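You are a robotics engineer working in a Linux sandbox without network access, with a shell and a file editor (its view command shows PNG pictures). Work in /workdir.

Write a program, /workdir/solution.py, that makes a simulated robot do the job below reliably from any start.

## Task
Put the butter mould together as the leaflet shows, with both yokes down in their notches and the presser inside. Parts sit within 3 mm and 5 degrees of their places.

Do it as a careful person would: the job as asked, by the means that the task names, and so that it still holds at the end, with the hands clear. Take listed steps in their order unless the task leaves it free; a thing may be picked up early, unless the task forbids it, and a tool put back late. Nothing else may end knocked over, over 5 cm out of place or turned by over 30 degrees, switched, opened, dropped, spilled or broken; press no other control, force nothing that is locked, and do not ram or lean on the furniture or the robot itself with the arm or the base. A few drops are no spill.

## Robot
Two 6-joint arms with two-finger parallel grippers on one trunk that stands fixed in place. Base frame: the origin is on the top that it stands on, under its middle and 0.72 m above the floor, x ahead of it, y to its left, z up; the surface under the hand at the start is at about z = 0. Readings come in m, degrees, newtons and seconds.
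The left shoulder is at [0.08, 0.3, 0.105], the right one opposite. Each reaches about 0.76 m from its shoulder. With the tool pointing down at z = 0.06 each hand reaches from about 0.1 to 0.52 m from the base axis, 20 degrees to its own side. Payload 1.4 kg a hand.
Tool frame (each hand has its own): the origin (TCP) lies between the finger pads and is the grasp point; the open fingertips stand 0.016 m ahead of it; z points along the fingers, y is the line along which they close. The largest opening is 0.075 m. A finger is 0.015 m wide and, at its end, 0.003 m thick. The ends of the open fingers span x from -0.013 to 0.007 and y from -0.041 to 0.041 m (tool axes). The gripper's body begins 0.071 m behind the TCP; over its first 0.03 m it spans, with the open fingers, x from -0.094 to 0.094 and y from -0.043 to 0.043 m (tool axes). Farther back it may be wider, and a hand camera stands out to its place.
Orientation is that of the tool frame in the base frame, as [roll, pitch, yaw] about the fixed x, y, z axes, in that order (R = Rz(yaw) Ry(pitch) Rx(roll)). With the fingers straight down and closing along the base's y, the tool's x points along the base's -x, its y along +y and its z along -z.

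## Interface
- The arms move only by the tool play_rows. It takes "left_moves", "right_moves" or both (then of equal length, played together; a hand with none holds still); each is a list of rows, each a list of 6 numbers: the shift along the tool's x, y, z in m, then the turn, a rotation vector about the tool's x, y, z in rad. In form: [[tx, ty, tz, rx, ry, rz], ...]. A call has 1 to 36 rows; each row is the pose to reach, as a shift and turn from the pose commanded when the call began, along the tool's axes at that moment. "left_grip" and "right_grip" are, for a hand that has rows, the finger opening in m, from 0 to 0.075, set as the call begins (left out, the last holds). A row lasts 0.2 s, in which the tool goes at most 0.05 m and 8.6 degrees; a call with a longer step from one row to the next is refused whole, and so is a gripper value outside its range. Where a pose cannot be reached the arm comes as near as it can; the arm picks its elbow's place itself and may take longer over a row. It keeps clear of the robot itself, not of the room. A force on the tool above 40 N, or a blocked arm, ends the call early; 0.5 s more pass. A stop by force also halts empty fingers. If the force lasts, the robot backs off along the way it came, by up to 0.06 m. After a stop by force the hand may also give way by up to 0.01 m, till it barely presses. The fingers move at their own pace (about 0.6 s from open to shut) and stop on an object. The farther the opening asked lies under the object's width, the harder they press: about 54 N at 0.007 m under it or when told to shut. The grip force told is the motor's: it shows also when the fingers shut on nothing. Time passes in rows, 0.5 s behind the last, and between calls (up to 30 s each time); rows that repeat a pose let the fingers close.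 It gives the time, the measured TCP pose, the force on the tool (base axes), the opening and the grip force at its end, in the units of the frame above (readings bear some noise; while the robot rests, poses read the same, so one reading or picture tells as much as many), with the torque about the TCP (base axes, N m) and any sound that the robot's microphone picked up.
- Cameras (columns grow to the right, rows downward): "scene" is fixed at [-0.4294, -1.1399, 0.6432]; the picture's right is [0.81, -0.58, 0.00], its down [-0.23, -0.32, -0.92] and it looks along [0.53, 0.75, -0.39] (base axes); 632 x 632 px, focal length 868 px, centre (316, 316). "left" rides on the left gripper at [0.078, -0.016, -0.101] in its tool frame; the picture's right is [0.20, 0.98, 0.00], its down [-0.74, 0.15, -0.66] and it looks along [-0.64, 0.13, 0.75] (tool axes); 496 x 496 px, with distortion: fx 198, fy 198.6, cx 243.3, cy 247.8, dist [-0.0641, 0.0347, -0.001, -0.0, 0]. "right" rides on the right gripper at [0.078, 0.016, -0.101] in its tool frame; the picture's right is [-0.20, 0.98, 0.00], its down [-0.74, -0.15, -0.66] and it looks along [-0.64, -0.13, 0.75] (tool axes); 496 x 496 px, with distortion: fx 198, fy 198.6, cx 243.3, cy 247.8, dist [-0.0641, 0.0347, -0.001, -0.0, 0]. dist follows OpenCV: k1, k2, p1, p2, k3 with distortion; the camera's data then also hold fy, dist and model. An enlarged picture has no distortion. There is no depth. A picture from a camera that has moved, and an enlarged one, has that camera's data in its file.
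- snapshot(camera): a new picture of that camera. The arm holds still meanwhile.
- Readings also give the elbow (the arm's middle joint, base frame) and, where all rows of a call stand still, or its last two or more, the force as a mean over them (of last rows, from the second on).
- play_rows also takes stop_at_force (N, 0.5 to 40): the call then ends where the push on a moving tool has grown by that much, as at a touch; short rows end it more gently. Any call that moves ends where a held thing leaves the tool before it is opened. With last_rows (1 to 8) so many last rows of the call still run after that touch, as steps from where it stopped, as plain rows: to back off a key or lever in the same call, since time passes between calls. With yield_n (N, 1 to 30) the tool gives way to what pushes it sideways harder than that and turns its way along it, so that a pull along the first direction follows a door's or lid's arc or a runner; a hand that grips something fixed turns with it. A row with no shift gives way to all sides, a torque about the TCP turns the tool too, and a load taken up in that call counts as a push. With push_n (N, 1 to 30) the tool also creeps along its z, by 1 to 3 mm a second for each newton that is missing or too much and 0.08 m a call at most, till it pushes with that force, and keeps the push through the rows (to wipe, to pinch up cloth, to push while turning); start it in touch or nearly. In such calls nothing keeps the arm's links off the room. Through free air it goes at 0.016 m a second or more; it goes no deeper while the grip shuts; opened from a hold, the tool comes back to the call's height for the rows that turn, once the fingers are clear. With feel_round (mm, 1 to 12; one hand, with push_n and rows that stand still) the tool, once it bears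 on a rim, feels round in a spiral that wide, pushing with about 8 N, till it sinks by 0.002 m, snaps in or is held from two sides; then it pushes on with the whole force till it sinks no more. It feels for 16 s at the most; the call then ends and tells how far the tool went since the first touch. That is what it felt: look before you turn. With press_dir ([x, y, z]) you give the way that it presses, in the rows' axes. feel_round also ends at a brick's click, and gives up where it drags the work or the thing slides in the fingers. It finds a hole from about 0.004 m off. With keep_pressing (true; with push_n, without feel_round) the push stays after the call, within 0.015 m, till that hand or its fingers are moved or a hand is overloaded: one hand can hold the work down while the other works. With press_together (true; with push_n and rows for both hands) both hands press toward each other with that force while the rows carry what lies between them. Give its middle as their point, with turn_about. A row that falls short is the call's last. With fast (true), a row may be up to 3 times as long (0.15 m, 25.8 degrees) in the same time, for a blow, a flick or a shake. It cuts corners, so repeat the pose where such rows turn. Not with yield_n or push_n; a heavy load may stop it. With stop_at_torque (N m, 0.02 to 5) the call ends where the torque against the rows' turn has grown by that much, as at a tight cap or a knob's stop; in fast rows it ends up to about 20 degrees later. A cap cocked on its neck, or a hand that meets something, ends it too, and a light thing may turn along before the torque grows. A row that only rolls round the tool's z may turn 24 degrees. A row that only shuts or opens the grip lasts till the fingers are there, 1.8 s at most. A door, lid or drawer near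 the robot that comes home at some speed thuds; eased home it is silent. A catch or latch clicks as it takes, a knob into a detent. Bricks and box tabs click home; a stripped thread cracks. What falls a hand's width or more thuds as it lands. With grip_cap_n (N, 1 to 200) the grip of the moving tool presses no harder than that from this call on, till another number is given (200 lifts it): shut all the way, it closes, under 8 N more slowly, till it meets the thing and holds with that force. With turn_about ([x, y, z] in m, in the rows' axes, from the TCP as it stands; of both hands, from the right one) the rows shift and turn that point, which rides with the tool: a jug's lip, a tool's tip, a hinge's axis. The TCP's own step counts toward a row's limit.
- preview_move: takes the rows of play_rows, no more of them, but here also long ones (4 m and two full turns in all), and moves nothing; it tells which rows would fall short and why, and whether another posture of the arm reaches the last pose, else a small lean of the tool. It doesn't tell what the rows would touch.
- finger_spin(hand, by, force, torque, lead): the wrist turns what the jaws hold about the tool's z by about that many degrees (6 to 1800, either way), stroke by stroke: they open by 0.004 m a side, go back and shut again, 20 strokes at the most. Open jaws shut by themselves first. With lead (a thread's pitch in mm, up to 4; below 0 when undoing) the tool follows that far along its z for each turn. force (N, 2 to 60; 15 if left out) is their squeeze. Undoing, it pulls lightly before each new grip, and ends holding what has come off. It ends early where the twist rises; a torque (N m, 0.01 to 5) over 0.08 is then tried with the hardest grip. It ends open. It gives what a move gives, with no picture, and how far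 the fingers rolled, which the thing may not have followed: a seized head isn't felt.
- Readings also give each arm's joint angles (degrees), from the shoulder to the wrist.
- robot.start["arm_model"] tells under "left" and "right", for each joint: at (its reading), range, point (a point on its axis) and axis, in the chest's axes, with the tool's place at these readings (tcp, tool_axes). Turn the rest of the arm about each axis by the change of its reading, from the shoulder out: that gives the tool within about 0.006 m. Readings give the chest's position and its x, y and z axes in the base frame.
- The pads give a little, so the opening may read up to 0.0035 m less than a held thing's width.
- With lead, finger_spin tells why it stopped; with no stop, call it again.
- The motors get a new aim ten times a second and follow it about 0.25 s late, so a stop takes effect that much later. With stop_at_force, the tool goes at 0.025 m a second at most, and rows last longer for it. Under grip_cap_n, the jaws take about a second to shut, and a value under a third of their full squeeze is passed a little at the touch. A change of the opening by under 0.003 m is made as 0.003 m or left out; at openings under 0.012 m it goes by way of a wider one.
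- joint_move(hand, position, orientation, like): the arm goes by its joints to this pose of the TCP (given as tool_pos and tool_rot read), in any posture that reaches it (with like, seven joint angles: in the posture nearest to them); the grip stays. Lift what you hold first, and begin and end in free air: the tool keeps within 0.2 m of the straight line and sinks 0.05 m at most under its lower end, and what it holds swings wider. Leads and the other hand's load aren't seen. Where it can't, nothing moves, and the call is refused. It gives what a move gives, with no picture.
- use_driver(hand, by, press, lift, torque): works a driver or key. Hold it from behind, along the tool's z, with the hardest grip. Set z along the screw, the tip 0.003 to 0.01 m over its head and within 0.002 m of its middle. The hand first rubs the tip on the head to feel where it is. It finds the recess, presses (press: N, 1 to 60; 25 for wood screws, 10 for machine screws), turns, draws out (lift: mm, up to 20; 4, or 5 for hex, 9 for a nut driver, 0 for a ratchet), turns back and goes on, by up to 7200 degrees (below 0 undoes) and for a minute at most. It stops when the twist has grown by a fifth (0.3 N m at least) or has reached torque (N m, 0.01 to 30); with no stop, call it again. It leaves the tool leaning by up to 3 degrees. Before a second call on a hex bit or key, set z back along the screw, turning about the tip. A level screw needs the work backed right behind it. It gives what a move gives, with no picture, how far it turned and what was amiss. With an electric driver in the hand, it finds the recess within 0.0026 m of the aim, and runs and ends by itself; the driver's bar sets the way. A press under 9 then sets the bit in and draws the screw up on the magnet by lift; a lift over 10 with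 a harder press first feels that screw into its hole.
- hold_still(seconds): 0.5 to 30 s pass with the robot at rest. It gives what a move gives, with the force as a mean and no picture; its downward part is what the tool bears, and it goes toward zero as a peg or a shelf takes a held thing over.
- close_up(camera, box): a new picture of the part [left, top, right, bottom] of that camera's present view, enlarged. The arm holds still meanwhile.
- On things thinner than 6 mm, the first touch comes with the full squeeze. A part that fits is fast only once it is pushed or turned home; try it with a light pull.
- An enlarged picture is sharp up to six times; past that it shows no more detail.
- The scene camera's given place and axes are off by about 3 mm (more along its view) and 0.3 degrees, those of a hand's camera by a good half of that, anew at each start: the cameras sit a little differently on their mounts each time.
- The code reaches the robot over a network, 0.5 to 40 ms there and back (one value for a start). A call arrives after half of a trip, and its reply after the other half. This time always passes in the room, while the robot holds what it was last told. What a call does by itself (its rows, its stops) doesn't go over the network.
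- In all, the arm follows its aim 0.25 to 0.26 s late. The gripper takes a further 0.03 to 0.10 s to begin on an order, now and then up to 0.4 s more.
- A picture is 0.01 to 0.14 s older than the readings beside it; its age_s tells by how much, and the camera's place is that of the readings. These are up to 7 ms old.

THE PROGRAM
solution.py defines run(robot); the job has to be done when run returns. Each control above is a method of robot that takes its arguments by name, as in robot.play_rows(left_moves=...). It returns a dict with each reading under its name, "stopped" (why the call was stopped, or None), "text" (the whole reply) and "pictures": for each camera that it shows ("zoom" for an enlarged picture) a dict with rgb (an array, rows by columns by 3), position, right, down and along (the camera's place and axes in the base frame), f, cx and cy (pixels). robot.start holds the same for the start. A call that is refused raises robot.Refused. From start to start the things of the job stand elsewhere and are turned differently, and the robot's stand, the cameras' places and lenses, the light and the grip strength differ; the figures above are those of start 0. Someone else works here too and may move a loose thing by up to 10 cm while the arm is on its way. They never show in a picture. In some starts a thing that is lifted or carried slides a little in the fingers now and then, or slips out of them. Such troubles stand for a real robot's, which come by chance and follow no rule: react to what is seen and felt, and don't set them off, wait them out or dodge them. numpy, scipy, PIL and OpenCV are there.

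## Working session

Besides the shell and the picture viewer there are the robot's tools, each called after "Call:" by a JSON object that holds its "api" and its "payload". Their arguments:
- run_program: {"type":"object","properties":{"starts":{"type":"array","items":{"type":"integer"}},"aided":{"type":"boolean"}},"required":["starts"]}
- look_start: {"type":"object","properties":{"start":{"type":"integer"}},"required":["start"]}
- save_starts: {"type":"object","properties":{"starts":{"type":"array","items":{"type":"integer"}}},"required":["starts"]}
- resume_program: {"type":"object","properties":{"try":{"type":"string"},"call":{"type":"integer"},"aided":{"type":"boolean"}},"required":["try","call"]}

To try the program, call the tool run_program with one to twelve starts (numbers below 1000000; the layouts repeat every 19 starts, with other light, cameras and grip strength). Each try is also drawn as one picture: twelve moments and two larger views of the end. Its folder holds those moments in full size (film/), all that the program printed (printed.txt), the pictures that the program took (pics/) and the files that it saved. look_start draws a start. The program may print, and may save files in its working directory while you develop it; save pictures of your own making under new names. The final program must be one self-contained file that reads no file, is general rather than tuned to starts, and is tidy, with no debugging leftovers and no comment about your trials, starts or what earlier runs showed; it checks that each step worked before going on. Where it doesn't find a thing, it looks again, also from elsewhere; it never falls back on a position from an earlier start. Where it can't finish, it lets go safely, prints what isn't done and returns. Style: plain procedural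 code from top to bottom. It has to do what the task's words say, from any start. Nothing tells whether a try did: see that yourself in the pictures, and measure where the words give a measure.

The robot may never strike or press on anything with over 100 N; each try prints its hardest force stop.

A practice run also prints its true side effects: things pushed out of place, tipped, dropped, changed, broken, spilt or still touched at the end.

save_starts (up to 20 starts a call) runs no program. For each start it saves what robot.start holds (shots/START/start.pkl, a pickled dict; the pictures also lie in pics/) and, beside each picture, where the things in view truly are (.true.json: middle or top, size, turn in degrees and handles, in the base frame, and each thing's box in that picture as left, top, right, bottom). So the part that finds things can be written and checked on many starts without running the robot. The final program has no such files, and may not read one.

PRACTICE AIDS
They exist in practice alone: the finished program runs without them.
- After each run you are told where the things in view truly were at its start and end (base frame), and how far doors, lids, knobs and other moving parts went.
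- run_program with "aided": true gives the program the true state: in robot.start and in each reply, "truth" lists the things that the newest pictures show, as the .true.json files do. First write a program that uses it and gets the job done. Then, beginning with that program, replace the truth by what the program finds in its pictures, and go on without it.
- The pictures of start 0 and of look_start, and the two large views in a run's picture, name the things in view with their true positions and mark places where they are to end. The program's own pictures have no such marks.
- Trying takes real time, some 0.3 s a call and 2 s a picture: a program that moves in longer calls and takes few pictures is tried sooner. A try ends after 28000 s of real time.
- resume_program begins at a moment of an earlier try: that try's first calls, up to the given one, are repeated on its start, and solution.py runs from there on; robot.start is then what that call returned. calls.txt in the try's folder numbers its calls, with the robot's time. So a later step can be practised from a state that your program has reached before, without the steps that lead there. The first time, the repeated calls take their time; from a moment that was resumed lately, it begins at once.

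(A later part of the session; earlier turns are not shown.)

```bash
cd /workdir; cat src/d_plan.py src/e_job.py
```

```text
# --------------------------------------------------------------- obstacles

CELL = 0.01
FAR_BENCH = np.arange(0.45, 0.85, CELL), np.arange(-0.85, 0.85, CELL)
CLUTTER_HEIGHT = 0.16
SAFE_HEIGHT = 0.105


def note_bench(state, view):
    """Note which cells of the bench's far part a view shows bare, and which covered by something unknown."""
    belief = state["belief"]
    pixels = project(view, moved(from_world(belief, view), corners([*FAR_BENCH, [0]])))
    known = cv2.dilate(explained(belief, view).astype(np.uint8), np.ones((9, 9), np.uint8)) > 0
    shown = lookup(view["open"] & ~known, pixels)
    bright, red = lookup(view["tones"], pixels).T
    bare = (np.abs(red) < 0.17) & (bright < 0.3)
    state["bare"] = state["bare"] | shown & bare
    state["covered"] = state["covered"] | shown & ~bare
    blocked = (state["covered"] & ~state["bare"]).reshape(len(FAR_BENCH[0]), -1).astype(np.uint8)
    blocked = cv2.morphologyEx(blocked, cv2.MORPH_OPEN, np.ones((3, 3), np.uint8))
    blocked[-1] = 1
    state["free"] = distance_transform_edt(1 - blocked) * CELL


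def obstacles(state, arm, but):
    """Boxes, as pose and half sizes, for the things and the robot's own posts."""
    posts = [(at(z=55), [55, 55, 60]), (TRUNK @ at(z=260), [35, 35, 280])]
    posts += [(other["foot"] @ at(z=150), [75, 75, 260]) for other in state["arms"].values() if other is not arm]
    boxes = [(pose, np.array(half) * MM) for pose, half in posts]
    for name, pose in standing(state["belief"]).items():
        if name not in but:
            for box in shape_of(name)["hull"]:
                boxes.append((pose @ at(*box.mean(1) / MM), np.ptp(box, axis=1) / 2 + 8 * MM * (name == "leaflet")))
    return boxes


def distances(state, boxes, points):
    """How far points are from the nearest box or unknown thing."""
    flat = points.reshape(-1, 3)
    cells = (flat[:, [1, 0]] - [FAR_BENCH[1][0], FAR_BENCH[0][0]]) / CELL
    aside = lookup(state["free"], cells) + (FAR_BENCH[0][0] - flat[:, 0]).clip(0) - 15 * MM
    nearest = np.hypot(aside.clip(0), (flat[:, 2] - CLUTTER_HEIGHT).clip(0))
    flat = flat.astype(np.float32).T
    for pose, half in boxes:
        local = inv(pose).astype(np.float32)
        beyond = np.abs(local[:3, :3] @ flat + local[:3, 3:]) - half[:, None].astype(np.float32)
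        nearest = np.minimum(nearest, norm(beyond.clip(0), axis=0) + beyond.max(0).clip(None, 0))
    return nearest.reshape(points.shape[:-1])


def clearance(state, arm, q, opening, load=None, but=()):
    """At each of these joint readings, the gap between the arm, with any points that it carries, and the room."""
    points, radii = arm_balls(arm, q + state["belief"]["offset"][arm["hand"]], opening)
    if load is not None:
        points = np.concatenate([points, moved(true_tool(state["belief"], arm, q), load)], -2)
        radii = np.r_[radii, np.zeros(len(load))]
    off_foot = norm(points[..., :2] - arm["foot"][:2, 3], axis=-1) - 0.07
    off_foot[..., :len(LINK_BALLS[0]) + len(LINK_BALLS[1])] = np.inf
    return (np.min([distances(state, obstacles(state, arm, but), points), points[..., 2], off_foot], 0) - radii).min(-1)


def load_points(state, arm):
    name = arm["load"]
    return moved(state["belief"]["pose"][name], shape_of(name)["skin"]) if name else None


# ------------------------------------------------------------------ travel

def lifted(arm, q):
    """Joint angles with the tool above its pose at q, nearer to the shoulder or not."""
    tool = tool_at(arm, q)
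    inward = (arm["foot"] - tool)[:2, 3]
    shifts = [at(*inward / norm(inward) * back, up) for up in (0, 30, 60, 100, 150) for back in (0, 40, 90) if up >= back / 2]
    options = joints_for(arm, np.array(shifts) @ tool).clip(JOINT_LOW + 2 * DEG, JOINT_HIGH - 2 * DEG)
    return [q, *options[np.isfinite(options).all(1)][1:]]


def lowest(state, arm, q):
    """The height of the lowest point of the hand and of what it holds."""
    points = FINGER if arm["load"] is None else np.vstack([FINGER, load_points(state, arm)])
    return moved(true_tool(state["belief"], arm, q), points)[..., 2].min()


def route(state, arm, goal, opening):
    """The joint angles through which the arm best gets to a goal: clear of everything, and high if it can."""
    load = load_points(state, arm)

    def gaps(a, b):
        line = np.vstack([a, stepped(arm, [a, b], 0.35)])
        return clearance(state, arm, line, opening, load)

    def leads_out(end, via):
        line = gaps(end, via)
        return line.min() > min(line[0] - 2 * MM, 15 * MM)

    def best_of(paths):
        best, best_worth = None, 0
        for path in paths:
            legs = list(zip(path[:-1], path[1:]))
            too_low = 0.1 * max(SAFE_HEIGHT - min(lowest(state, arm, np.linspace(a, b, 5)) for a, b in legs), 0)
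            if min(clearance(state, arm, np.array(path), opening, load).min(), 35 * MM) - too_low > best_worth:
                gap = min(35 * MM, *(gaps(a, b).min() for a, b in legs))
                if gap > 6 * MM and gap - too_low > best_worth:
                    best, best_worth = [*path, goal], gap - too_low
        return best

    def around(q):
        return (q + state["rng"].normal(size=6) * 15 * DEG).clip(JOINT_LOW, JOINT_HIGH)

    def ways_out(end):
        vias = [via for via in lifted(arm, end) if leads_out(end, via)]
        if clearance(state, arm, np.array(vias), opening, load).max() < 15 * MM:
            vias += [via for via in map(around, [vias[-1], end] * 60) if leads_out(end, via)][:12]
        return vias

    pairs = sorted(itertools.product(ways_out(arm["q"]), ways_out(goal)),
                   key=lambda pair: norm(pair[0] - arm["q"]) + norm(pair[1] - goal))
    path = best_of(pairs) or best_of((a, around((a + b) / 2), b) for a, b in itertools.islice(itertools.cycle(pairs), 300))
    if not path:
        raise Setback(f"the {arm['hand']} arm has no clear way")
    return path


# ------------------------------------------------------------------ grasps
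# For each of a part's axes along which the fingers can close: its thickness there,
# and the opening that they come and go with. A side that lies flat is too wide for
# them, and is taken by the horn beside a notch.

JAWS = {"side": {0: (6.5, 14.5), 1: (12, 30)}, "end": {0: (66.8, 75), 1: (10, 28)},
        "yoke": {1: (14, 30), 2: (16, 32)}, "presser": {0: (28, 44), 1: (28, 44)}}
RISE = {"side": 60, "end": 60, "yoke": 40, "presser": 52}
# How a fallen part lies, with what is to come up pointing along x, and the point over which the fingertips end.
FALLEN = {"side": [(turn(y=90) @ turn(z=90), (88.75 * s, 0, 75.7)) for s in BOTH],
          "end": [(turn(y=90) @ turn(z=90), (0, 0, z)) for z in (52, 34)],
          "yoke": [(turn(x=a), (x, 0, 30)) for a in (90, -90) for x in (18, -10)] + [(turn(x=180), (20, 0, 0))],
          "presser": [(turn(y=102) @ turn(z=90), (0, 0, 81)), (turn(y=118.5), (0, 0, 81))]}


def jaws(kind, hold):
    return np.multiply(JAWS[kind][np.abs(hold[:3, 1]).argmax()], MM)


def grasps(kind):
    """Poses of the tool in a part's frame that keep the rest of the hand off it, and what each costs."""
    spins = range(0, 360, 20) if kind == "presser" else (0, 180)
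    pinches = list(itertools.product({"side": (0, -25, 25), "end": (0, -7, 7)}.get(kind, [0]), range(-40, 41, 8)))
    if kind == "end":
        pinches += [(16 * way, tilt * way) for way in BOTH for tilt in (45, 55, 70, 90)]
    poses, costs = [], []
    for about, (shift, tilt) in itertools.product(spins, pinches):
        tip = 16 * np.cos(tilt * DEG) + 4 * abs(np.sin(tilt * DEG))
        height = {"side": 52, "end": 54, "yoke": 28 + tip, "presser": 75}[kind]
        poses.append(at(shift, 0, height) @ turn(y=180 + tilt, z=about))
        costs.append(0.5 * (shift != 0))
    tilts = (0, 12, 24, 31, 38) if kind == "side" else (-30, -15, 0, 12, 24, 31, 38)
    for (rotation, point), way, about, tilt, gap in itertools.product(FALLEN[kind], (0, 180), (0, 180), tilts, (2, 4.5)):
        # The back of a finger slopes, and needs room where it comes down upright beside an edge.
        tips = at(3 * (about > 0 and tilt == 0), 0, gap + 8 * abs(np.sin(tilt * DEG))) @ turn(y=180 + tilt) @ turn(z=about)
        poses.append(turn(z=way) @ inv(laid(kind, rotation, point)) @ tips @ at(1, 0, -16))
        costs.append(gap)
    poses, hull, balls = np.array(poses), SHAPES[kind]["hull"], LINK_BALLS[3]
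    beyond = np.abs(moved(poses, balls[:, :3])[:, :, None] - hull.mean(2)) - np.ptp(hull, axis=2) / 2
    clear = (norm(beyond.clip(0), axis=3).min(2) - balls[:, 3]).min(1) > 8 * MM
    return poses[clear], np.array(costs)[clear]


def slant_costs(stance, holds, limit=75):
    """What the hand's slant costs in each of these grasps on a part that stands like this on the bench."""
    tools, balls = stance @ holds, LINK_BALLS[3]
    slant = np.arccos(-tools[:, 2, 2].clip(-1, 1)) / DEG
    lowest = (moved(tools, balls[:, :3])[..., 2] - balls[:, 3]).min(1)
    return np.where((slant < limit) & (lowest > 5 * MM), (slant / 35) ** 2, np.inf)


def reach_cost(state, arm, tools):
    """For paths of tool poses: their joint readings and a cost that grows toward the limits of reach."""
    q = motor_joints(state["belief"], arm, tools)
    spare = np.nan_to_num(np.minimum(q - JOINT_LOW, JOINT_HIGH - q), nan=-1).min((-1, -2)) / DEG
    stretch = np.nan_to_num((55 - q[..., 2].min(-1) / DEG).clip(0) / 15)
    return q, np.where(spare > 0.7, 3 / spare.clip(1) + 2 * (3 - spare).clip(0) + stretch ** 2, np.inf)


def path_cost(state, arm, tools, openings, but=()):
    """The cost of reach and of narrow gaps for paths of tool poses; infinite where one cannot be taken."""
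    q, cost = reach_cost(state, arm, tools)
    for i in np.flatnonzero(np.isfinite(cost)):
        gap = clearance(state, arm, q[i], np.resize(openings, len(q))[i], but=but).min() / MM
        cost[i] += 4 / max(gap, 1.5) + 4 * max(1.5 - gap, 0) if gap > -3 else np.inf
    return cost


def approach(kind, poses):
    """Paths that come down on these poses, or lead off them, at right angles to their y."""
    up = [0, 0, 1] - poses[..., :3, 1] * poses[..., 2, 1, None]
    paths = np.repeat(poses[..., None, :, :], 4, -3)
    paths[..., :3, 3] += RISE[kind] * MM * np.c_[[1, 0.66, 0.33, 0]] * up[..., None, :]
    return paths


def taking_cost(state, arm, name, pose, holds):
    """For each grasp, the cost of coming down on a part at this pose."""
    kind, tools = kind_of(name), pose @ holds
    cost = np.where(tools[:, 2, 2] < -0.3, 0, np.inf)
    usable = np.isfinite(cost)
    if usable.any():
        cost[usable] = path_cost(state, arm, approach(kind, tools[usable]), [jaws(kind, hold)[1] for hold in holds[usable]], [name])
    return cost


# -------------------------------------------------------------- ways to fit
# The fits are closer than the arm is exact. So each part comes in askew and
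# off to one side, and is then drawn against what it has to lie along. A way has
# a point of the part, the mirrorings that it allows, and that point's steps
# from its place: x, y, z, turns about x, y, z, newtons pressed down, and rows.

EITHER_END = [(1, 1), (-1, 1)]
ANY_CORNER = list(itertools.product(BOTH, BOTH))
WAYS = {
    # A lower corner dips into the groove and is drawn to the groove's wall and end.
    "side": ((92, 6, 0), ANY_CORNER, [
        (-5, -4, 22, -6, 2.5, 0, 0, 0), (-5, -4, 11, -6, 2.5, 0, 0, 4), (-5, -4, 8, -6, 2.5, 0, 2, 3),
        (-4, 9, 7, -6, 2.5, 0, 2, 6), (-2, 7, 4, -1, 2.5, 0, 1.5, 5), (13, 2, 4, 0, 2, 0, 0.5, 7),
        (11, 1, 2, 0, 0, 0, 2, 4)]),
    # One edge enters its housing askew and is the hinge for the other; the sides give way and close on it.
    "end": ((33.4, -5, 0), EITHER_END, [
        (-4, 5, 88, 0, 0, 45, 0, 0), (-4, 5, 63, 0, 0, 45, 0, 6), (1.5, 5, 63, 0, 0, 45, 0, 3),
        (1.5, 2.5, 63, 0, 0, 30, 0, 4), (1.5, -0.5, 63, 0, 0, 20, 0, 3), (1.5, -3, 63, 0, 0, 3, 0, 6),
        (0, -3, 61, 0, 0, 2, 0, 3), (0, -2, 58, 0, 0, -3, 0, 7), (0, 0, 54, 0, 0, 0, 0, 4)]),
    # One leg hooks behind a side, the other follows, and the bar slides along the sides into the notches.
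    "yoke": ((42.5, 0, 0), EITHER_END, [
        (6, -6, 43, 0, 11, 0, 0, 0), (6, -6, 22, 0, 11, 0, 0, 6), (-2.5, -6, 22, 0, 11, 0, 0, 4),
        (-1.5, -6, 18, 0, 0, 0, 0, 5), (0, -6, 8, -6, 0, 0, 2, 6), (0, 10, 6, -6, 0, 0, 2, 10)]),
    # A corner dips into the mould and is drawn into the mould's corner.
    "presser": ((54, 29, 0), ANY_CORNER, [
        (-6, -6, 80, -9, 5, 0, 0, 0), (-6, -6, 61, -9, 5, 0, 1, 6), (3, 3, 60, -9, 5, 0, 1, 4),
        (2, 2, 54, 0, 0, 0, 1, 6), (0, 0, 44, 0, 0, 0, 0, 3)]),
}


def way_of(kind, mirror, every_row=False):
    """The poses of a part in the frame of its place along its mirrored way, and the forces that press it down."""
    point, _, steps = WAYS[kind]
    sx, sy = mirror
    point = at(*np.multiply(point, (sx, sy, 1)))
    steps = np.array(steps) * (sx, sy, 1, sy, sx, sx * sy, 1, 1)
    if every_row:
        steps = np.vstack([np.linspace(a, b, int(b[7]) + 1)[1:] for a, b in zip(steps[:-1], steps[1:])])
    return np.array([point @ at(*step[:3]) @ turn(*step[3:6]) @ inv(point) for step in steps]), steps[:, 6]


def seated(state, kind):
    return [name for name, on in state["belief"]["on"].items() if on == "base" and kind_of(name) == kind]


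def free_seats(state, kind):
    """The places in the base's frame that are still empty for this kind."""
    taken = [state["belief"]["pose"][name] for name in seated(state, kind)]
    return [seat for seat in SEATS[kind] if all(norm((seat - pose)[:2, 3]) > 0.02 for pose in taken)]


def fitting_costs(state, arm, name, holds, limit):
    """The choices of place, way round and mirroring for a part, and the cost of each with each grasp, up to a limit."""
    kind, base = kind_of(name), state["belief"]["pose"]["base"]
    choices = list(itertools.product(free_seats(state, kind), SAME[kind], WAYS[kind][1]))
    beside = [name] + (["end 1", "end 2"] if kind == "yoke" else [])
    costs = np.tile(slant_costs(at(z=50), holds, 50), (len(choices), 1))
    usable = np.isfinite(costs[0])
    for cost, (seat, same, mirror) in zip(costs, choices if usable.any() else ()):
        poses = np.concatenate([base @ seat @ way_of(kind, mirror)[0], approach(kind, base @ seat)]) @ same
        cost[usable] += path_cost(state, arm, poses @ holds[usable, None], (JAWS[kind][1][0] + 4) * MM, beside)
    return choices, np.where(costs < limit + state["setbacks"], costs, np.inf)


def resting_spots(state, arm, name, stance):
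    """Poses on the bench, with room around them, at which a part can wait like this for a new grasp."""
    spots = corners([np.arange(140, 520, 20), np.arange(-520, 521, 26), np.arange(0, 360, 20)])
    poses = np.array([at(x, y) for x, y, _ in spots]) @ spin(2, spots[:, 2] * DEG)
    x, y, _ = moved(stance, shape_of(name)["skin"]).T
    outline = corners([np.linspace(x.min(), x.max(), 6), np.linspace(y.min(), y.max(), 3), [0.015]])
    return poses[distances(state, obstacles(state, arm, [name]), moved(poses, outline)).min(1) > 30 * MM] @ stance


def spot_for(state, name, spots, down, up):
    """The cost, the grasp's index and the spot with which a part is best set down and taken anew.

    down and up list the grasps for these two steps, each as its cost, arm, pose and index.
    """
    def cheapest(options):
        options = sorted(options, key=lambda option: option[0])[:14]
        table = np.array([cost + reach_cost(state, arm, approach(kind_of(name), spots @ hold)[:, [0, -1]])[1]
                          for cost, arm, hold, _ in options])
        return table.min(0), [options[i] for i in table.argmin(0)]

    (down_cost, down), (up_cost, up) = cheapest(down), cheapest(up)
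    total = down_cost + up_cost + norm((spots - state["belief"]["pose"]["base"])[:, :2, 3], axis=1)
    total += state["setbacks"] * state["rng"].random(len(spots))
    best = np.inf, None, None
    for i in np.argsort(total)[:150]:
        if total[i] < best[0]:
            cost = sum(cost + taking_cost(state, arm, name, spots[i], hold[None])[0] for cost, arm, hold, _ in (down[i], up[i]))
            best = min(best, (cost, down[i][3], spots[i]), key=lambda option: option[0])
    return best


def best_spot(state, arm, name, holds, costs, onward):
    """Where to set down a part, held in one of these grasps: upright if it can be, or else so that it can be got upright.

    onward gives for each hand the cost of fitting with each of the kind's grasps. Gives cost, grasp's index and pose.
    """
    usual, own = grasps(kind_of(name))
    best = np.inf, None, None
    for level, stances in enumerate(STANCES[kind_of(name)]):
        for stance in stances:
            down = [(cost + 10 * level, arm, holds[i], i) for i, cost in enumerate(costs + slant_costs(stance, holds)) if np.isfinite(cost)]
            up = [(cost, state["arms"][hand], usual[i], i) for hand in onward
                  for i, cost in enumerate(onward[hand] + slant_costs(stance, usual)) if np.isfinite(cost)]
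            spots = resting_spots(state, arm, name, stance) if down and up else []
            if len(spots):
                best = min(best, spot_for(state, name, spots, down, up), key=lambda option: option[0])
        if best[0] < 10 * (level + 1) + np.min(costs):
            break
        onward = dict.fromkeys(HANDS, own + np.min([slant_costs(stance, usual) for stance in stances], 0))
    return best


def onward_costs(state, name):
    """For each hand, the cost of fitting a part with each of its kind's grasps."""
    holds, costs = grasps(kind_of(name))
    return {hand: costs + fitting_costs(state, arm, name, holds, 11)[1].min(0) for hand, arm in state["arms"].items()}


def choose_grasp(state, names):
    """The part, arm and grasp to go on with, if any: one that allows fitting at once, or else standing the part nearer."""
    belief, kind = state["belief"], kind_of(names[0])
    holds, own = grasps(kind)
    onward = {name: onward_costs(state, name) for name in names}
    # An end is the same upside down.
    flips = [np.eye(4), at(z=75) @ turn(x=180)] if kind == "end" else [np.eye(4)]
    taking = {(name, hand, flip): taking_cost(state, state["arms"][hand], name, belief["pose"][name] @ flips[flip], holds)
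              + [state["tried"].count((name, hand, index)) for index in range(len(holds))]
              for name, hand, flip in itertools.product(names, HANDS, range(len(flips)))}
    options = []
    for (name, hand, flip), cost in taking.items():
        cost = cost + onward[name][hand]
        options.append((cost.min(), name, hand, flip, cost.argmin()))
    if min(options)[0] > 6:
        for (name, hand, flip), cost in taking.items():
            cost, index, _ = best_spot(state, state["arms"][hand], name, holds, cost + own, onward[name])
            options.append((cost + 3, name, hand, flip, index or 0))
    cost, name, hand, flip, index = min(options)
    if not np.isfinite(cost):
        return None
    if flip:
        put(belief, name, belief["pose"][name] @ flips[flip], spread(3, 3, 3, 3, 3, 3, SHAPES[kind]["middle"]))
    state["tried"].append((name, hand, index))
    return state["arms"][hand], name, holds[index]


def choose_push(state, name):
    """The arm and the path of its shut fingers that best push a part into the open, and within easy reach."""
    rng = state["rng"]
    points = moved(state["belief"]["pose"][name], shape_of(name)["faces"][0])
    best = np.inf, None, None
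    for arm, point in itertools.product(state["arms"].values(), rng.choice(points, 600)):
        frame = at(*point[:2] / MM, max(point[2] / MM - 6, 3)) @ spin(2, rng.uniform(0, 2 * np.pi))
        along, aside, _ = moved(inv(frame), points).T / MM
        rear = along[np.abs(aside) < 12].min()
        hand = turn(z=rng.uniform(0, 360)) @ turn(y=180 + rng.normal() * 25) @ at(z=-16)
        tools = frame @ [at(rear + x, 0, z) for x, z in [(-20, 70), (-20, 35), (-20, 0), (5, 0), (30, 0), (55, 0), (45, 70)]] @ hand
        shifted = points[::4] + np.multiply.outer([0, 12, 30, 55], frame[:3, 0])[:, None] * MM
        room = distances(state, obstacles(state, arm, [name]), shifted).min(1) / MM
        if room.min() > min(room[0] - 1, 10):
            off_reach = abs(norm((shifted[-1].mean(0) - arm["foot"][:3, 3])[:2]) / MM - 300)
            cost = abs(aside.mean()) / 10 + off_reach / 40 - min(room[-1], 50) / 8
            if cost < best[0]:
                cost += path_cost(state, arm, tools[None, :3], 0)[0] + path_cost(state, arm, tools[None, 3:], 0, [name])[0]
                best = min(best, (cost, arm, tools), key=lambda option: option[0])
    return best[1:]


# ------------------------------------------------------------------ survey

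SOUGHT = ("base", "side rack", "end rack", "leaflet", "presser", "yoke 1", "yoke 2")
STATIONS = ([("scene", 0)] + [(hand, outward) for hand in HANDS for outward in (-50, -15, 25)]
            + [(hand, outward) for hand in HANDS for outward in (-70, -32, 5, 50)])


def raised_joints(arm, outward):
    """The hand high above the bench, swung out to its own side by this many degrees."""
    return np.array([outward * np.sign(arm["foot"][1, 3]), -5, 92, 82, 0, 0]) * DEG


def travel(state, arm, goal, opening=None):
    if not np.isfinite(goal).all():
        raise Setback(f"the {arm['hand']} arm does not reach")
    path = route(state, arm, goal, max(arm["width"], opening or 0))
    glide(state, arm, path, 0.55 if arm["load"] else 0.8, opening)


def swing(state, arm, outward):
    goal = raised_joints(arm, outward)
    if norm(arm["q"] - goal) < 10 * DEG:
        return
    if state["surveyed"]:
        travel(state, arm, goal)
    else:
        glide(state, arm, [np.r_[arm["q"][0], goal[1:]], goal], 0.8)


def parking(lens, arm):
    """The outward swing, well out of the way, at which the arm hides least of the bench from the scene camera."""
    sights = corners([np.linspace(0.15, 0.5, 8), np.linspace(-0.55, 0.35, 19), [0.03]]) - lens["position"]
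    sights /= norm(sights, axis=1, keepdims=True)

    def hidden(outward):
        middles, radii = arm_balls(arm, raised_joints(arm, outward), 0.05)
        return (norm(np.cross(sights[:, None], middles - lens["position"]), axis=2) < radii).any(1).mean()

    return min((70, 85, 100, 110), key=lambda outward: hidden(outward) + outward / 2000)


def park(state, but=None):
    for hand, arm in state["arms"].items():
        if hand != but:
            swing(state, arm, parking(state["lenses"]["scene"], arm))


def visit(state, camera, outward):
    park(state, camera)
    if camera in HANDS:
        swing(state, state["arms"][camera], outward + state["setbacks"] * state["rng"].uniform(-2, 2))
    return look(state, camera)


def survey(state):
    """Look over the bench afresh, from the scene camera and from both hands, till the hands have seen all its things."""
    state.update(belief=new_belief(state["arms"]), lost=set(SOUGHT), trusted={"scene"}, bare=False, covered=False)
    unseen = set(SOUGHT) - {"leaflet"}
    for count, (camera, outward) in enumerate(STATIONS, 1):
        view = visit(state, camera, outward)
        if camera in state["trusted"] - {"scene"}:
            unseen -= view["confirms"]
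            note_bench(state, view)
        for name in unseen & view["denies"] & (state["lost"] | set(FIXED)):
            forget(state["belief"], name)
            state["lost"].add(name)
        if camera not in state["trusted"] or "leaflet" in state["lost"]:
            look(state, "scene")
        if count >= 7 and not unseen and "leaflet" not in state["lost"] and state["trusted"] >= set(HANDS):
            state["surveyed"] = True
            return
    raise Setback("the things on the bench were not all found")


def overlook(state, spot):
    """Look down on a spot from one of the sides that a hand can get to."""
    tools = np.array([at(*spot[:2] / MM, 190) @ turn(y=180 + tilt, z=about) @ at(back) for about, tilt, back in
                      itertools.product(range(0, 360, 30), (-15, 0, 15), (-20, 50))])
    costs = {hand: path_cost(state, arm, tools[:, None], 0.075) + 2 * state["rng"].random(len(tools))
             for hand, arm in state["arms"].items()}
    hand = min(HANDS, key=lambda hand: costs[hand].min())
    if not np.isfinite(costs[hand].min()):
        return look(state, "scene", spot)
    park(state, hand)
    travel(state, state["arms"][hand], motor_joints(state["belief"], state["arms"][hand], tools[costs[hand].argmin()]))
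    return look(state, hand)


def seek(state, name):
    """Look for a thing from above where it was last or seems to be, and from all around, till a view bears it out."""
    state["hint"].pop(name, None)
    for station in [None, STATIONS[0], None, None, *STATIONS[1:7], None, None, *STATIONS[7:], None, None]:
        if name not in state["lost"]:
            view = overlook(state, state["near"][name])
        elif station:
            view = visit(state, *station)
        else:
            hint = state["hint"].pop(name, None)
            view = overlook(state, state["near"][name] if hint is None else hint)
            if hint is not None:
                state["hint"].pop(name, None)
        if name in view["confirms"]:
            return
    raise Setback(f"{name} is not found")
```

```bash
cd /workdir; cat src/f_steps.py
```

```text
# ------------------------------------------------- taking and setting down

def slide(state, arm, tools, pace=0.15):
    """Move slowly through these poses of the tool, as far as they are in reach."""
    path = motor_joints(state["belief"], arm, np.array(tools))
    glide(state, arm, [arm["q"], *path[np.isfinite(path).all(1)].clip(JOINT_LOW, JOINT_HIGH)], pace)


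def rise(state, arm, height):
    tool = true_tool(state["belief"], arm, arm["q"])
    slide(state, arm, [at(z=height * share) @ tool for share in (0.2, 0.4, 0.7, 1)], 0.2)


def withdraw(state, arm):
    """Take the hand, with what it holds, straight up out of whatever it is in."""
    height = SAFE_HEIGHT - lowest(state, arm, arm["q"])
    if height > 5 * MM:
        relax(state, arm)
        rise(state, arm, height / MM)


def expect(state, arm, names):
    """Look with the hand's camera, if need be also with the scene's, and make sure that these things have not gone."""
    before = standing(state["belief"])
    view = look(state, arm["hand"])
    seen = set(view["confirms"])
    if not seen >= set(names):
        seen |= look(state, "scene", true_tool(state["belief"], arm, arm["q"])[:3, 3])["confirms"]
    now = standing(state["belief"])
    for name in names:
        if name in now and norm((now[name] - before[name])[:3, 3]) > 20 * MM:
            raise Setback(f"{name} has been moved")
        if name not in seen:
            raise Setback(f"{name} is not seen where it should be")
    return view


def check_lie(state, view, name):
    """Make sure that a part lies the way that is believed; if not, put the belief right."""
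    def support(pose):
        trial = copy.deepcopy(state["belief"])
        trial["pose"][name] = pose
        return match(trial, view, [name], state["rng"])[1][name]

    count, share = support(state["belief"]["pose"][name])
    for pose in look_alikes(name, state["belief"]["pose"][name]):
        rival_count, rival_share = support(pose)
        if rival_share > 0.75 and rival_count * (rival_share - 0.6) > count * (share - 0.6) + 12:
            put(state["belief"], name, pose, spread(2, 2, 2, 1, 1, 1))
            raise Setback(f"{name} faces the other way")
    if share < 0.6 and search_tumbled(state, view, name):
        raise Setback(f"{name} lies in another way")


def pick(state, arm, name, hold):
    """Take a part in this grasp and lift it."""
    kind = kind_of(name)
    arm["thickness"], arm["opening"] = jaws(kind, hold)

    def tools():
        return approach(kind, state["belief"]["pose"][name] @ hold)

    up = inv(tools()[-1])[:3, 2]
    upright = spin(1, np.arctan2(up[0], up[2]))

    park(state, arm["hand"])
    travel(state, arm, motor_joints(state["belief"], arm, tools()[0]), arm["opening"])
    check_lie(state, expect(state, arm, [name]), name)
    settle(state, arm, tools()[0], upright, (2, 2, 6, 1, 2, 1))
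    if arm["opening"] - arm["thickness"] < 12 * MM:
        slide(state, arm, tools()[1:3])
        expect(state, arm, [name])
        settle(state, arm, tools()[2], upright, (1, 0.8, 2, 1, 2, 1))
        slide(state, arm, tools()[3:], 0.08)
    else:
        slide(state, arm, tools()[1:])
    if name in look(state, arm["hand"])["denies"]:
        raise Setback(f"{name} is not between the fingers")
    settle(state, arm, tools()[-1], upright, (2, 0.8, 1.5, 0.7, 1.5, 0.7))
    relax(state, arm)
    set_fingers(state, arm, 0)
    if not holds(arm):
        set_fingers(state, arm, arm["opening"])
        raise Setback(f"the fingers did not close on {name}")
    pose = inv(true_tool(state["belief"], arm, arm["q"])) @ state["belief"]["pose"][name]
    put(state["belief"], name, pose, spread(0, 1.5, 0, 0.6, 0, 0.6, inv(pose)) + held_spread(name, pose, 1.2), arm["hand"])
    arm["load"], arm["tried"] = name, []
    rise(state, arm, 40)
    expect(state, arm, [name])


def take_as_seated(state, name, seat):
    """Believe a part to sit in this place on the base, with the play that it has there."""
    state["seat"][name] = seat
    put(state["belief"], name, seat, spread(0.3, 0.3, 0.2, 2.5 if kind_of(name) == "side" else 0.4, 0.1, 0.2), "base")


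def let_go(state, arm, seat=None):
    """Open the hand on a part that stands on the bench or in this place on the base, and rise clear of it."""
    name, belief = arm["load"], state["belief"]
    relax(state, arm)
    if seat is None:
        pose = squared(name, held_pose(state, arm))
        put(belief, name, pose, lying_spread(pose, 3, 3))
    else:
        take_as_seated(state, name, seat)
    arm["load"] = None
    set_fingers(state, arm, arm["opening"])
    if seat is None:
        tool = true_tool(belief, arm, arm["q"])
        slide(state, arm, [tool @ at(z=-back) for back in (10, 20, 35)], 0.2)
    rise(state, arm, RISE[kind_of(name)] if seat is not None else 30)
    state["lost"].add(name)
    state["near"][name] = standing(belief)[name][:3, 3]
    look(state, arm["hand"])
    look(state, "scene", state["near"][name])


def stand_down(state, arm, onward):
    """Set the part in the hand down on the bench, where one of the onward grasps can take it."""
    name = arm["load"]
    spot = best_spot(state, arm, name, inv(state["belief"]["pose"][name])[None], [0], onward)[2]
    if spot is None:
        raise Setback(f"there is no room to set {name} down")

    def tools():
        return approach(kind_of(name), spot @ inv(state["belief"]["pose"][name]))

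    travel(state, arm, motor_joints(state["belief"], arm, tools()[1]))
    expect(state, arm, [name])
    slide(state, arm, [tools()[2], at(z=8) @ tools()[3]])
    settle(state, arm, at(z=8) @ tools()[3], state["belief"]["pose"][name] @ inv(spot) @ at(*spot[:2, 3] / MM), (5, 5, 4, 0.7, 0.7, 4))
    slide(state, arm, [at(z=-6) @ tools()[3]], 0.07)
    let_go(state, arm)


def nudge(state, name):
    """Push a part that no grasp gets at out into the open."""
    arm, tools = choose_push(state, name)
    if arm is None:
        state["lost"].add(name)
        raise Setback(f"there is no way to get at {name}")
    park(state, arm["hand"])
    travel(state, arm, motor_joints(state["belief"], arm, tools[0]), 0)
    expect(state, arm, [name])
    slide(state, arm, tools[1:3])
    settle(state, arm, tools[2], np.eye(4), (4, 4, 2, 5, 5, 5))
    state["near"][name] = tools[-1, :3, 3] * [1, 1, 0]
    forget(state["belief"], name)
    state["lost"].add(name)
    slide(state, arm, tools[3:], 0.12)


# ----------------------------------------------------------------- fitting

def seat_error(pose, seat):
    """How far a part in the base's frame is from a place: mm at its middle, and degrees."""
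    middle = at(z=30)
    error = twist_of(inv(seat @ middle) @ pose @ middle)
    return error[:3] / MM, error[3:] / DEG


def lead_along(state, arm, poses, forces):
    """Lead the part in the hand through these poses in the robot's frame, pressing it down with these forces."""
    held = state["belief"]["pose"][arm["load"]]
    path = motor_joints(state["belief"], arm, poses @ inv(held))
    if not np.isfinite(path).all():
        raise Setback(f"the {arm['hand']} arm does not reach")
    play(state, arm, leading(arm, path + [force * pressing(arm, q, held) for q, force in zip(path, forces)]))


def look_at_fit(state, arm):
    """Look at the mould after the part in the hand has been pushing against it."""
    belief = state["belief"]
    widen(belief, "base", lying_spread(belief["pose"]["base"], 4, 2))
    for side in seated(state, "side"):
        take_as_seated(state, side, state["seat"][side])
    look(state, arm["hand"])
    look(state, "scene", held_pose(state, arm)[:3, 3])


def leans(state, seat):
    """How many degrees the sides lean outward: the one ahead of a place across the mould, and the one behind it."""
    poses = [inv(seat) @ state["belief"]["pose"][side] for side in seated(state, "side")]
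    ahead, behind = sorted(poses, key=lambda pose: -pose[0, 3])
    return ahead[0, 2] / DEG, -behind[0, 2] / DEG


def find_housings(state, arm, seat):
    """Wag each edge of the end in the hand along its side, midway between the two, till both have closed on it."""
    aside = 0
    for sweep in (3, 3, 4, 4, 5, 5, None):
        look_at_fit(state, arm)
        ahead, behind = leans(state, seat)
        if ahead + behind < 1.3:
            return
        if sweep is None:
            raise Setback(f"{arm['load']} has not found both housings")
        # A side that leans as far as it can is wedged in its groove, and tells nothing of where the middle is.
        aside = np.clip(aside - 0.5 * (ahead * (ahead < 4.3) - behind * (behind < 4.3)), -2.5, 2.5)
        wagging = [at(aside + s * 33.4, 0, 52) @ turn(z=sweep * np.sin(phase)) @ at(-s * 33.4)
                   for s in BOTH for phase in np.linspace(0, 2 * np.pi, 17)[1:]]
        lead_along(state, arm, state["belief"]["pose"]["base"] @ seat @ wagging, np.zeros(len(wagging)))


def press_home(state, arm, floor):
    """Lower the part in the hand straight down from where it is, and rock it gently at the bottom."""
    for _ in range(6):
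        top = held_pose(state, arm)[2, 3]
        if top < floor + 8 * MM:
            break
        heights = np.linspace(top, max(top - 20 * MM, floor + 3 * MM), 7)[1:]
        lead_along(state, arm, np.array([levelled(held_pose(state, arm), z) for z in heights]), np.linspace(0, 1, 6))
        if held_pose(state, arm)[2, 3] > top - 2 * MM:
            break
    pose = held_pose(state, arm)
    rocking = [turn(1.5 * np.sin(a), 1.5 * np.sin(a + 1.6) * (0 < a < 6)) for a in np.linspace(0, 2 * np.pi, 9)]
    lead_along(state, arm, levelled(pose, max(floor, pose[2, 3] - 8 * MM)) @ rocking, np.linspace(3, 8, 9))
    relax(state, arm)


def fit(state, arm, seat, same, mirror):
    """Lead the part in the hand along its way into its place, and make sure that it is down in it."""
    name = arm["load"]
    kind = kind_of(name)
    start = seat @ way_of(kind, mirror)[0][0] @ same
    point = same @ at(*np.multiply(WAYS[kind][0], (*mirror, 1)))
    above = max(SAFE_HEIGHT - start[2, 3] - 10 * MM, 0) / MM

    def hovering(height=0):
        return at(z=height) @ state["belief"]["pose"]["base"] @ start @ inv(state["belief"]["pose"][name])

    travel(state, arm, motor_joints(state["belief"], arm, hovering(above)).clip(JOINT_LOW, JOINT_HIGH))
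    if above:
        expect(state, arm, ["base", name])
        slide(state, arm, [hovering(above * share) for share in (0.7, 0.4, 0.2, 0)], 0.2)
    expect(state, arm, ["base", name])
    look(state, "scene", held_pose(state, arm)[:3, 3])
    for _ in range(3):
        before = arm["q"]
        error = settle(state, arm, hovering(), state["belief"]["pose"][name] @ point, (1.5, 1, 3, 1, 0.7, 0.4))
        if norm(arm["q"] - before) < 1.5 * DEG:
            break
        expect(state, arm, ["base", name])
    if error > 3:
        raise Setback(f"{name} could not be lined up")
    poses, forces = way_of(kind, mirror, True)
    lead_along(state, arm, state["belief"]["pose"]["base"] @ seat @ poses @ same, forces)
    if kind == "end":
        find_housings(state, arm, seat @ same)
    press_home(state, arm, seat[2, 3])
    look_at_fit(state, arm)
    shift, lean = seat_error(inv(state["belief"]["pose"]["base"]) @ held_pose(state, arm), seat @ same)
    if "base" in state["lost"] or norm(shift[:2]) > 5 or abs(shift[2]) > 5 or abs(lean[1]) > 3:
        raise Setback(f"{name} did not go home")


def deliver(state, arm):
    """Put the part in the hand into its place, or else stand it down for a better grasp."""
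    name = arm["load"]
    if len(arm["tried"]) < 4:
        choices, costs = fitting_costs(state, arm, name, inv(state["belief"]["pose"][name])[None], 15)
        costs = costs[:, 0] + [2 * arm["tried"].count(index) for index in range(len(choices))]
        if kind_of(name) == "yoke":
            # The first leg draws its side upright; the second needs its side to be so already.
            costs += [0.4 * max(leans(state, seat)[mirror[0] > 0], 0) for seat, _, mirror in choices]
        if np.isfinite(costs.min()):
            arm["tried"].append(costs.argmin())
            seat, same, mirror = choices[costs.argmin()]
            fit(state, arm, seat, same, mirror)
            let_go(state, arm, seat @ same)
            return
    stand_down(state, arm, onward_costs(state, name))


# ----------------------------------------------------------------- the job

def missing(state):
    """The parts that are not in their places, in the leaflet's order."""
    return [name for kind in SEATS for name in THINGS if kind_of(name) == kind and name not in seated(state, kind)]


def check_seated(state, name):
    """Look for a part that was not seen after it was let go; if no view shows it in its place, take it to be loose."""
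    try:
        seek(state, name)
    except Setback:
        put(state["belief"], name, standing(state["belief"])[name], spread(2, 2, 5, 2, 2, 2))
        raise


def inspect(state):
    """Look down on the finished mould. If that raises no doubt, take the hands away and give True."""
    view = overlook(state, state["belief"]["pose"]["base"][:3, 3])
    state["lost"] |= view["denies"] & {"yoke 1", "yoke 2", "presser"} - view["confirms"]
    if "base" not in view["confirms"] or state["lost"]:
        return False
    park(state)
    return True


def go_on(state):
    """Take the next step from how things stand. True when there is none left."""
    for arm in state["arms"].values():
        withdraw(state, arm)
    if not state["surveyed"]:
        survey(state)
    names = missing(state)
    names = [name for name in names if kind_of(name) == kind_of(names[0])]
    busy = [arm for arm in state["arms"].values() if arm["load"]]
    unseen = [name for kind in SEATS for name in seated(state, kind) if name in state["lost"]]
    fallen = [name for name in THINGS if name not in state["belief"]["pose"]]
    if fallen or "base" in state["lost"]:
        seek(state, [*fallen, "base"][0])
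    elif names and not busy and state["lost"] >= set(names):
        seek(state, names[0])
    elif unseen:
        check_seated(state, unseen[0])
    elif busy and busy[0]["load"] in names:
        deliver(state, busy[0])
    elif busy:
        stand_down(state, busy[0], onward_costs(state, busy[0]["load"]))
    elif names:
        names = [name for name in names if name not in state["lost"]]
        choice = choose_grasp(state, names)
        if choice:
            pick(state, *choice)
        else:
            nudge(state, names[0])
    else:
        return inspect(state)
    return False


def new_state(robot):
    arms = {hand: new_arm(robot.start, hand) for hand in HANDS}
    state = {"robot": robot, "arms": arms, "belief": new_belief(arms), "rng": np.random.default_rng(0),
             "lenses": robot.start["pictures"], "surveyed": False, "near": {}, "hint": {}, "seat": {}, "tried": [], "setbacks": 0}
    for arm in arms.values():
        anchor(state, arm)
    return state


def work(state):
    """Go on step by step, till all is done or setbacks keep coming without any gain."""
    fewest = len(THINGS)
    for _ in range(140):
        try:
            if go_on(state):
                return True
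        except (Setback, state["robot"].Refused) as trouble:
            print(f"Setback: {trouble}")
            state["setbacks"] += 1
        if len(missing(state)) < fewest:
            fewest, state["setbacks"] = len(missing(state)), 0
        if state["setbacks"] > 7:
            break
    return False


def put_away(state, arm):
    """Stand what the hand holds on the bench; failing that, lower it where it is till it touches, and let go."""
    try:
        withdraw(state, arm)
        stand_down(state, arm, {arm["hand"]: grasps(kind_of(arm["load"]))[1]})
    except (Setback, state["robot"].Refused):
        if arm["load"]:
            points = moved(held_pose(state, arm), shape_of(arm["load"])["skin"])
            rise(state, arm, (lookup(relief(state["belief"]), relief_cells(points)) - points[:, 2]).max() / MM)
            let_go(state, arm)


def give_up(state):
    """Leave the bench safely, with empty hands."""
    for arm in state["arms"].values():
        try:
            if arm["load"]:
                put_away(state, arm)
            withdraw(state, arm)
            park(state, *set(HANDS) - {arm["hand"]})
        except (Setback, state["robot"].Refused) as trouble:
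            print(f"Setback: {trouble}")


def run(robot):
    state = new_state(robot)
    if work(state):
        print("The mould is put together.")
    else:
        give_up(state)
        print("Not done:", ", ".join(missing(state)) or "the last check of the mould")
```

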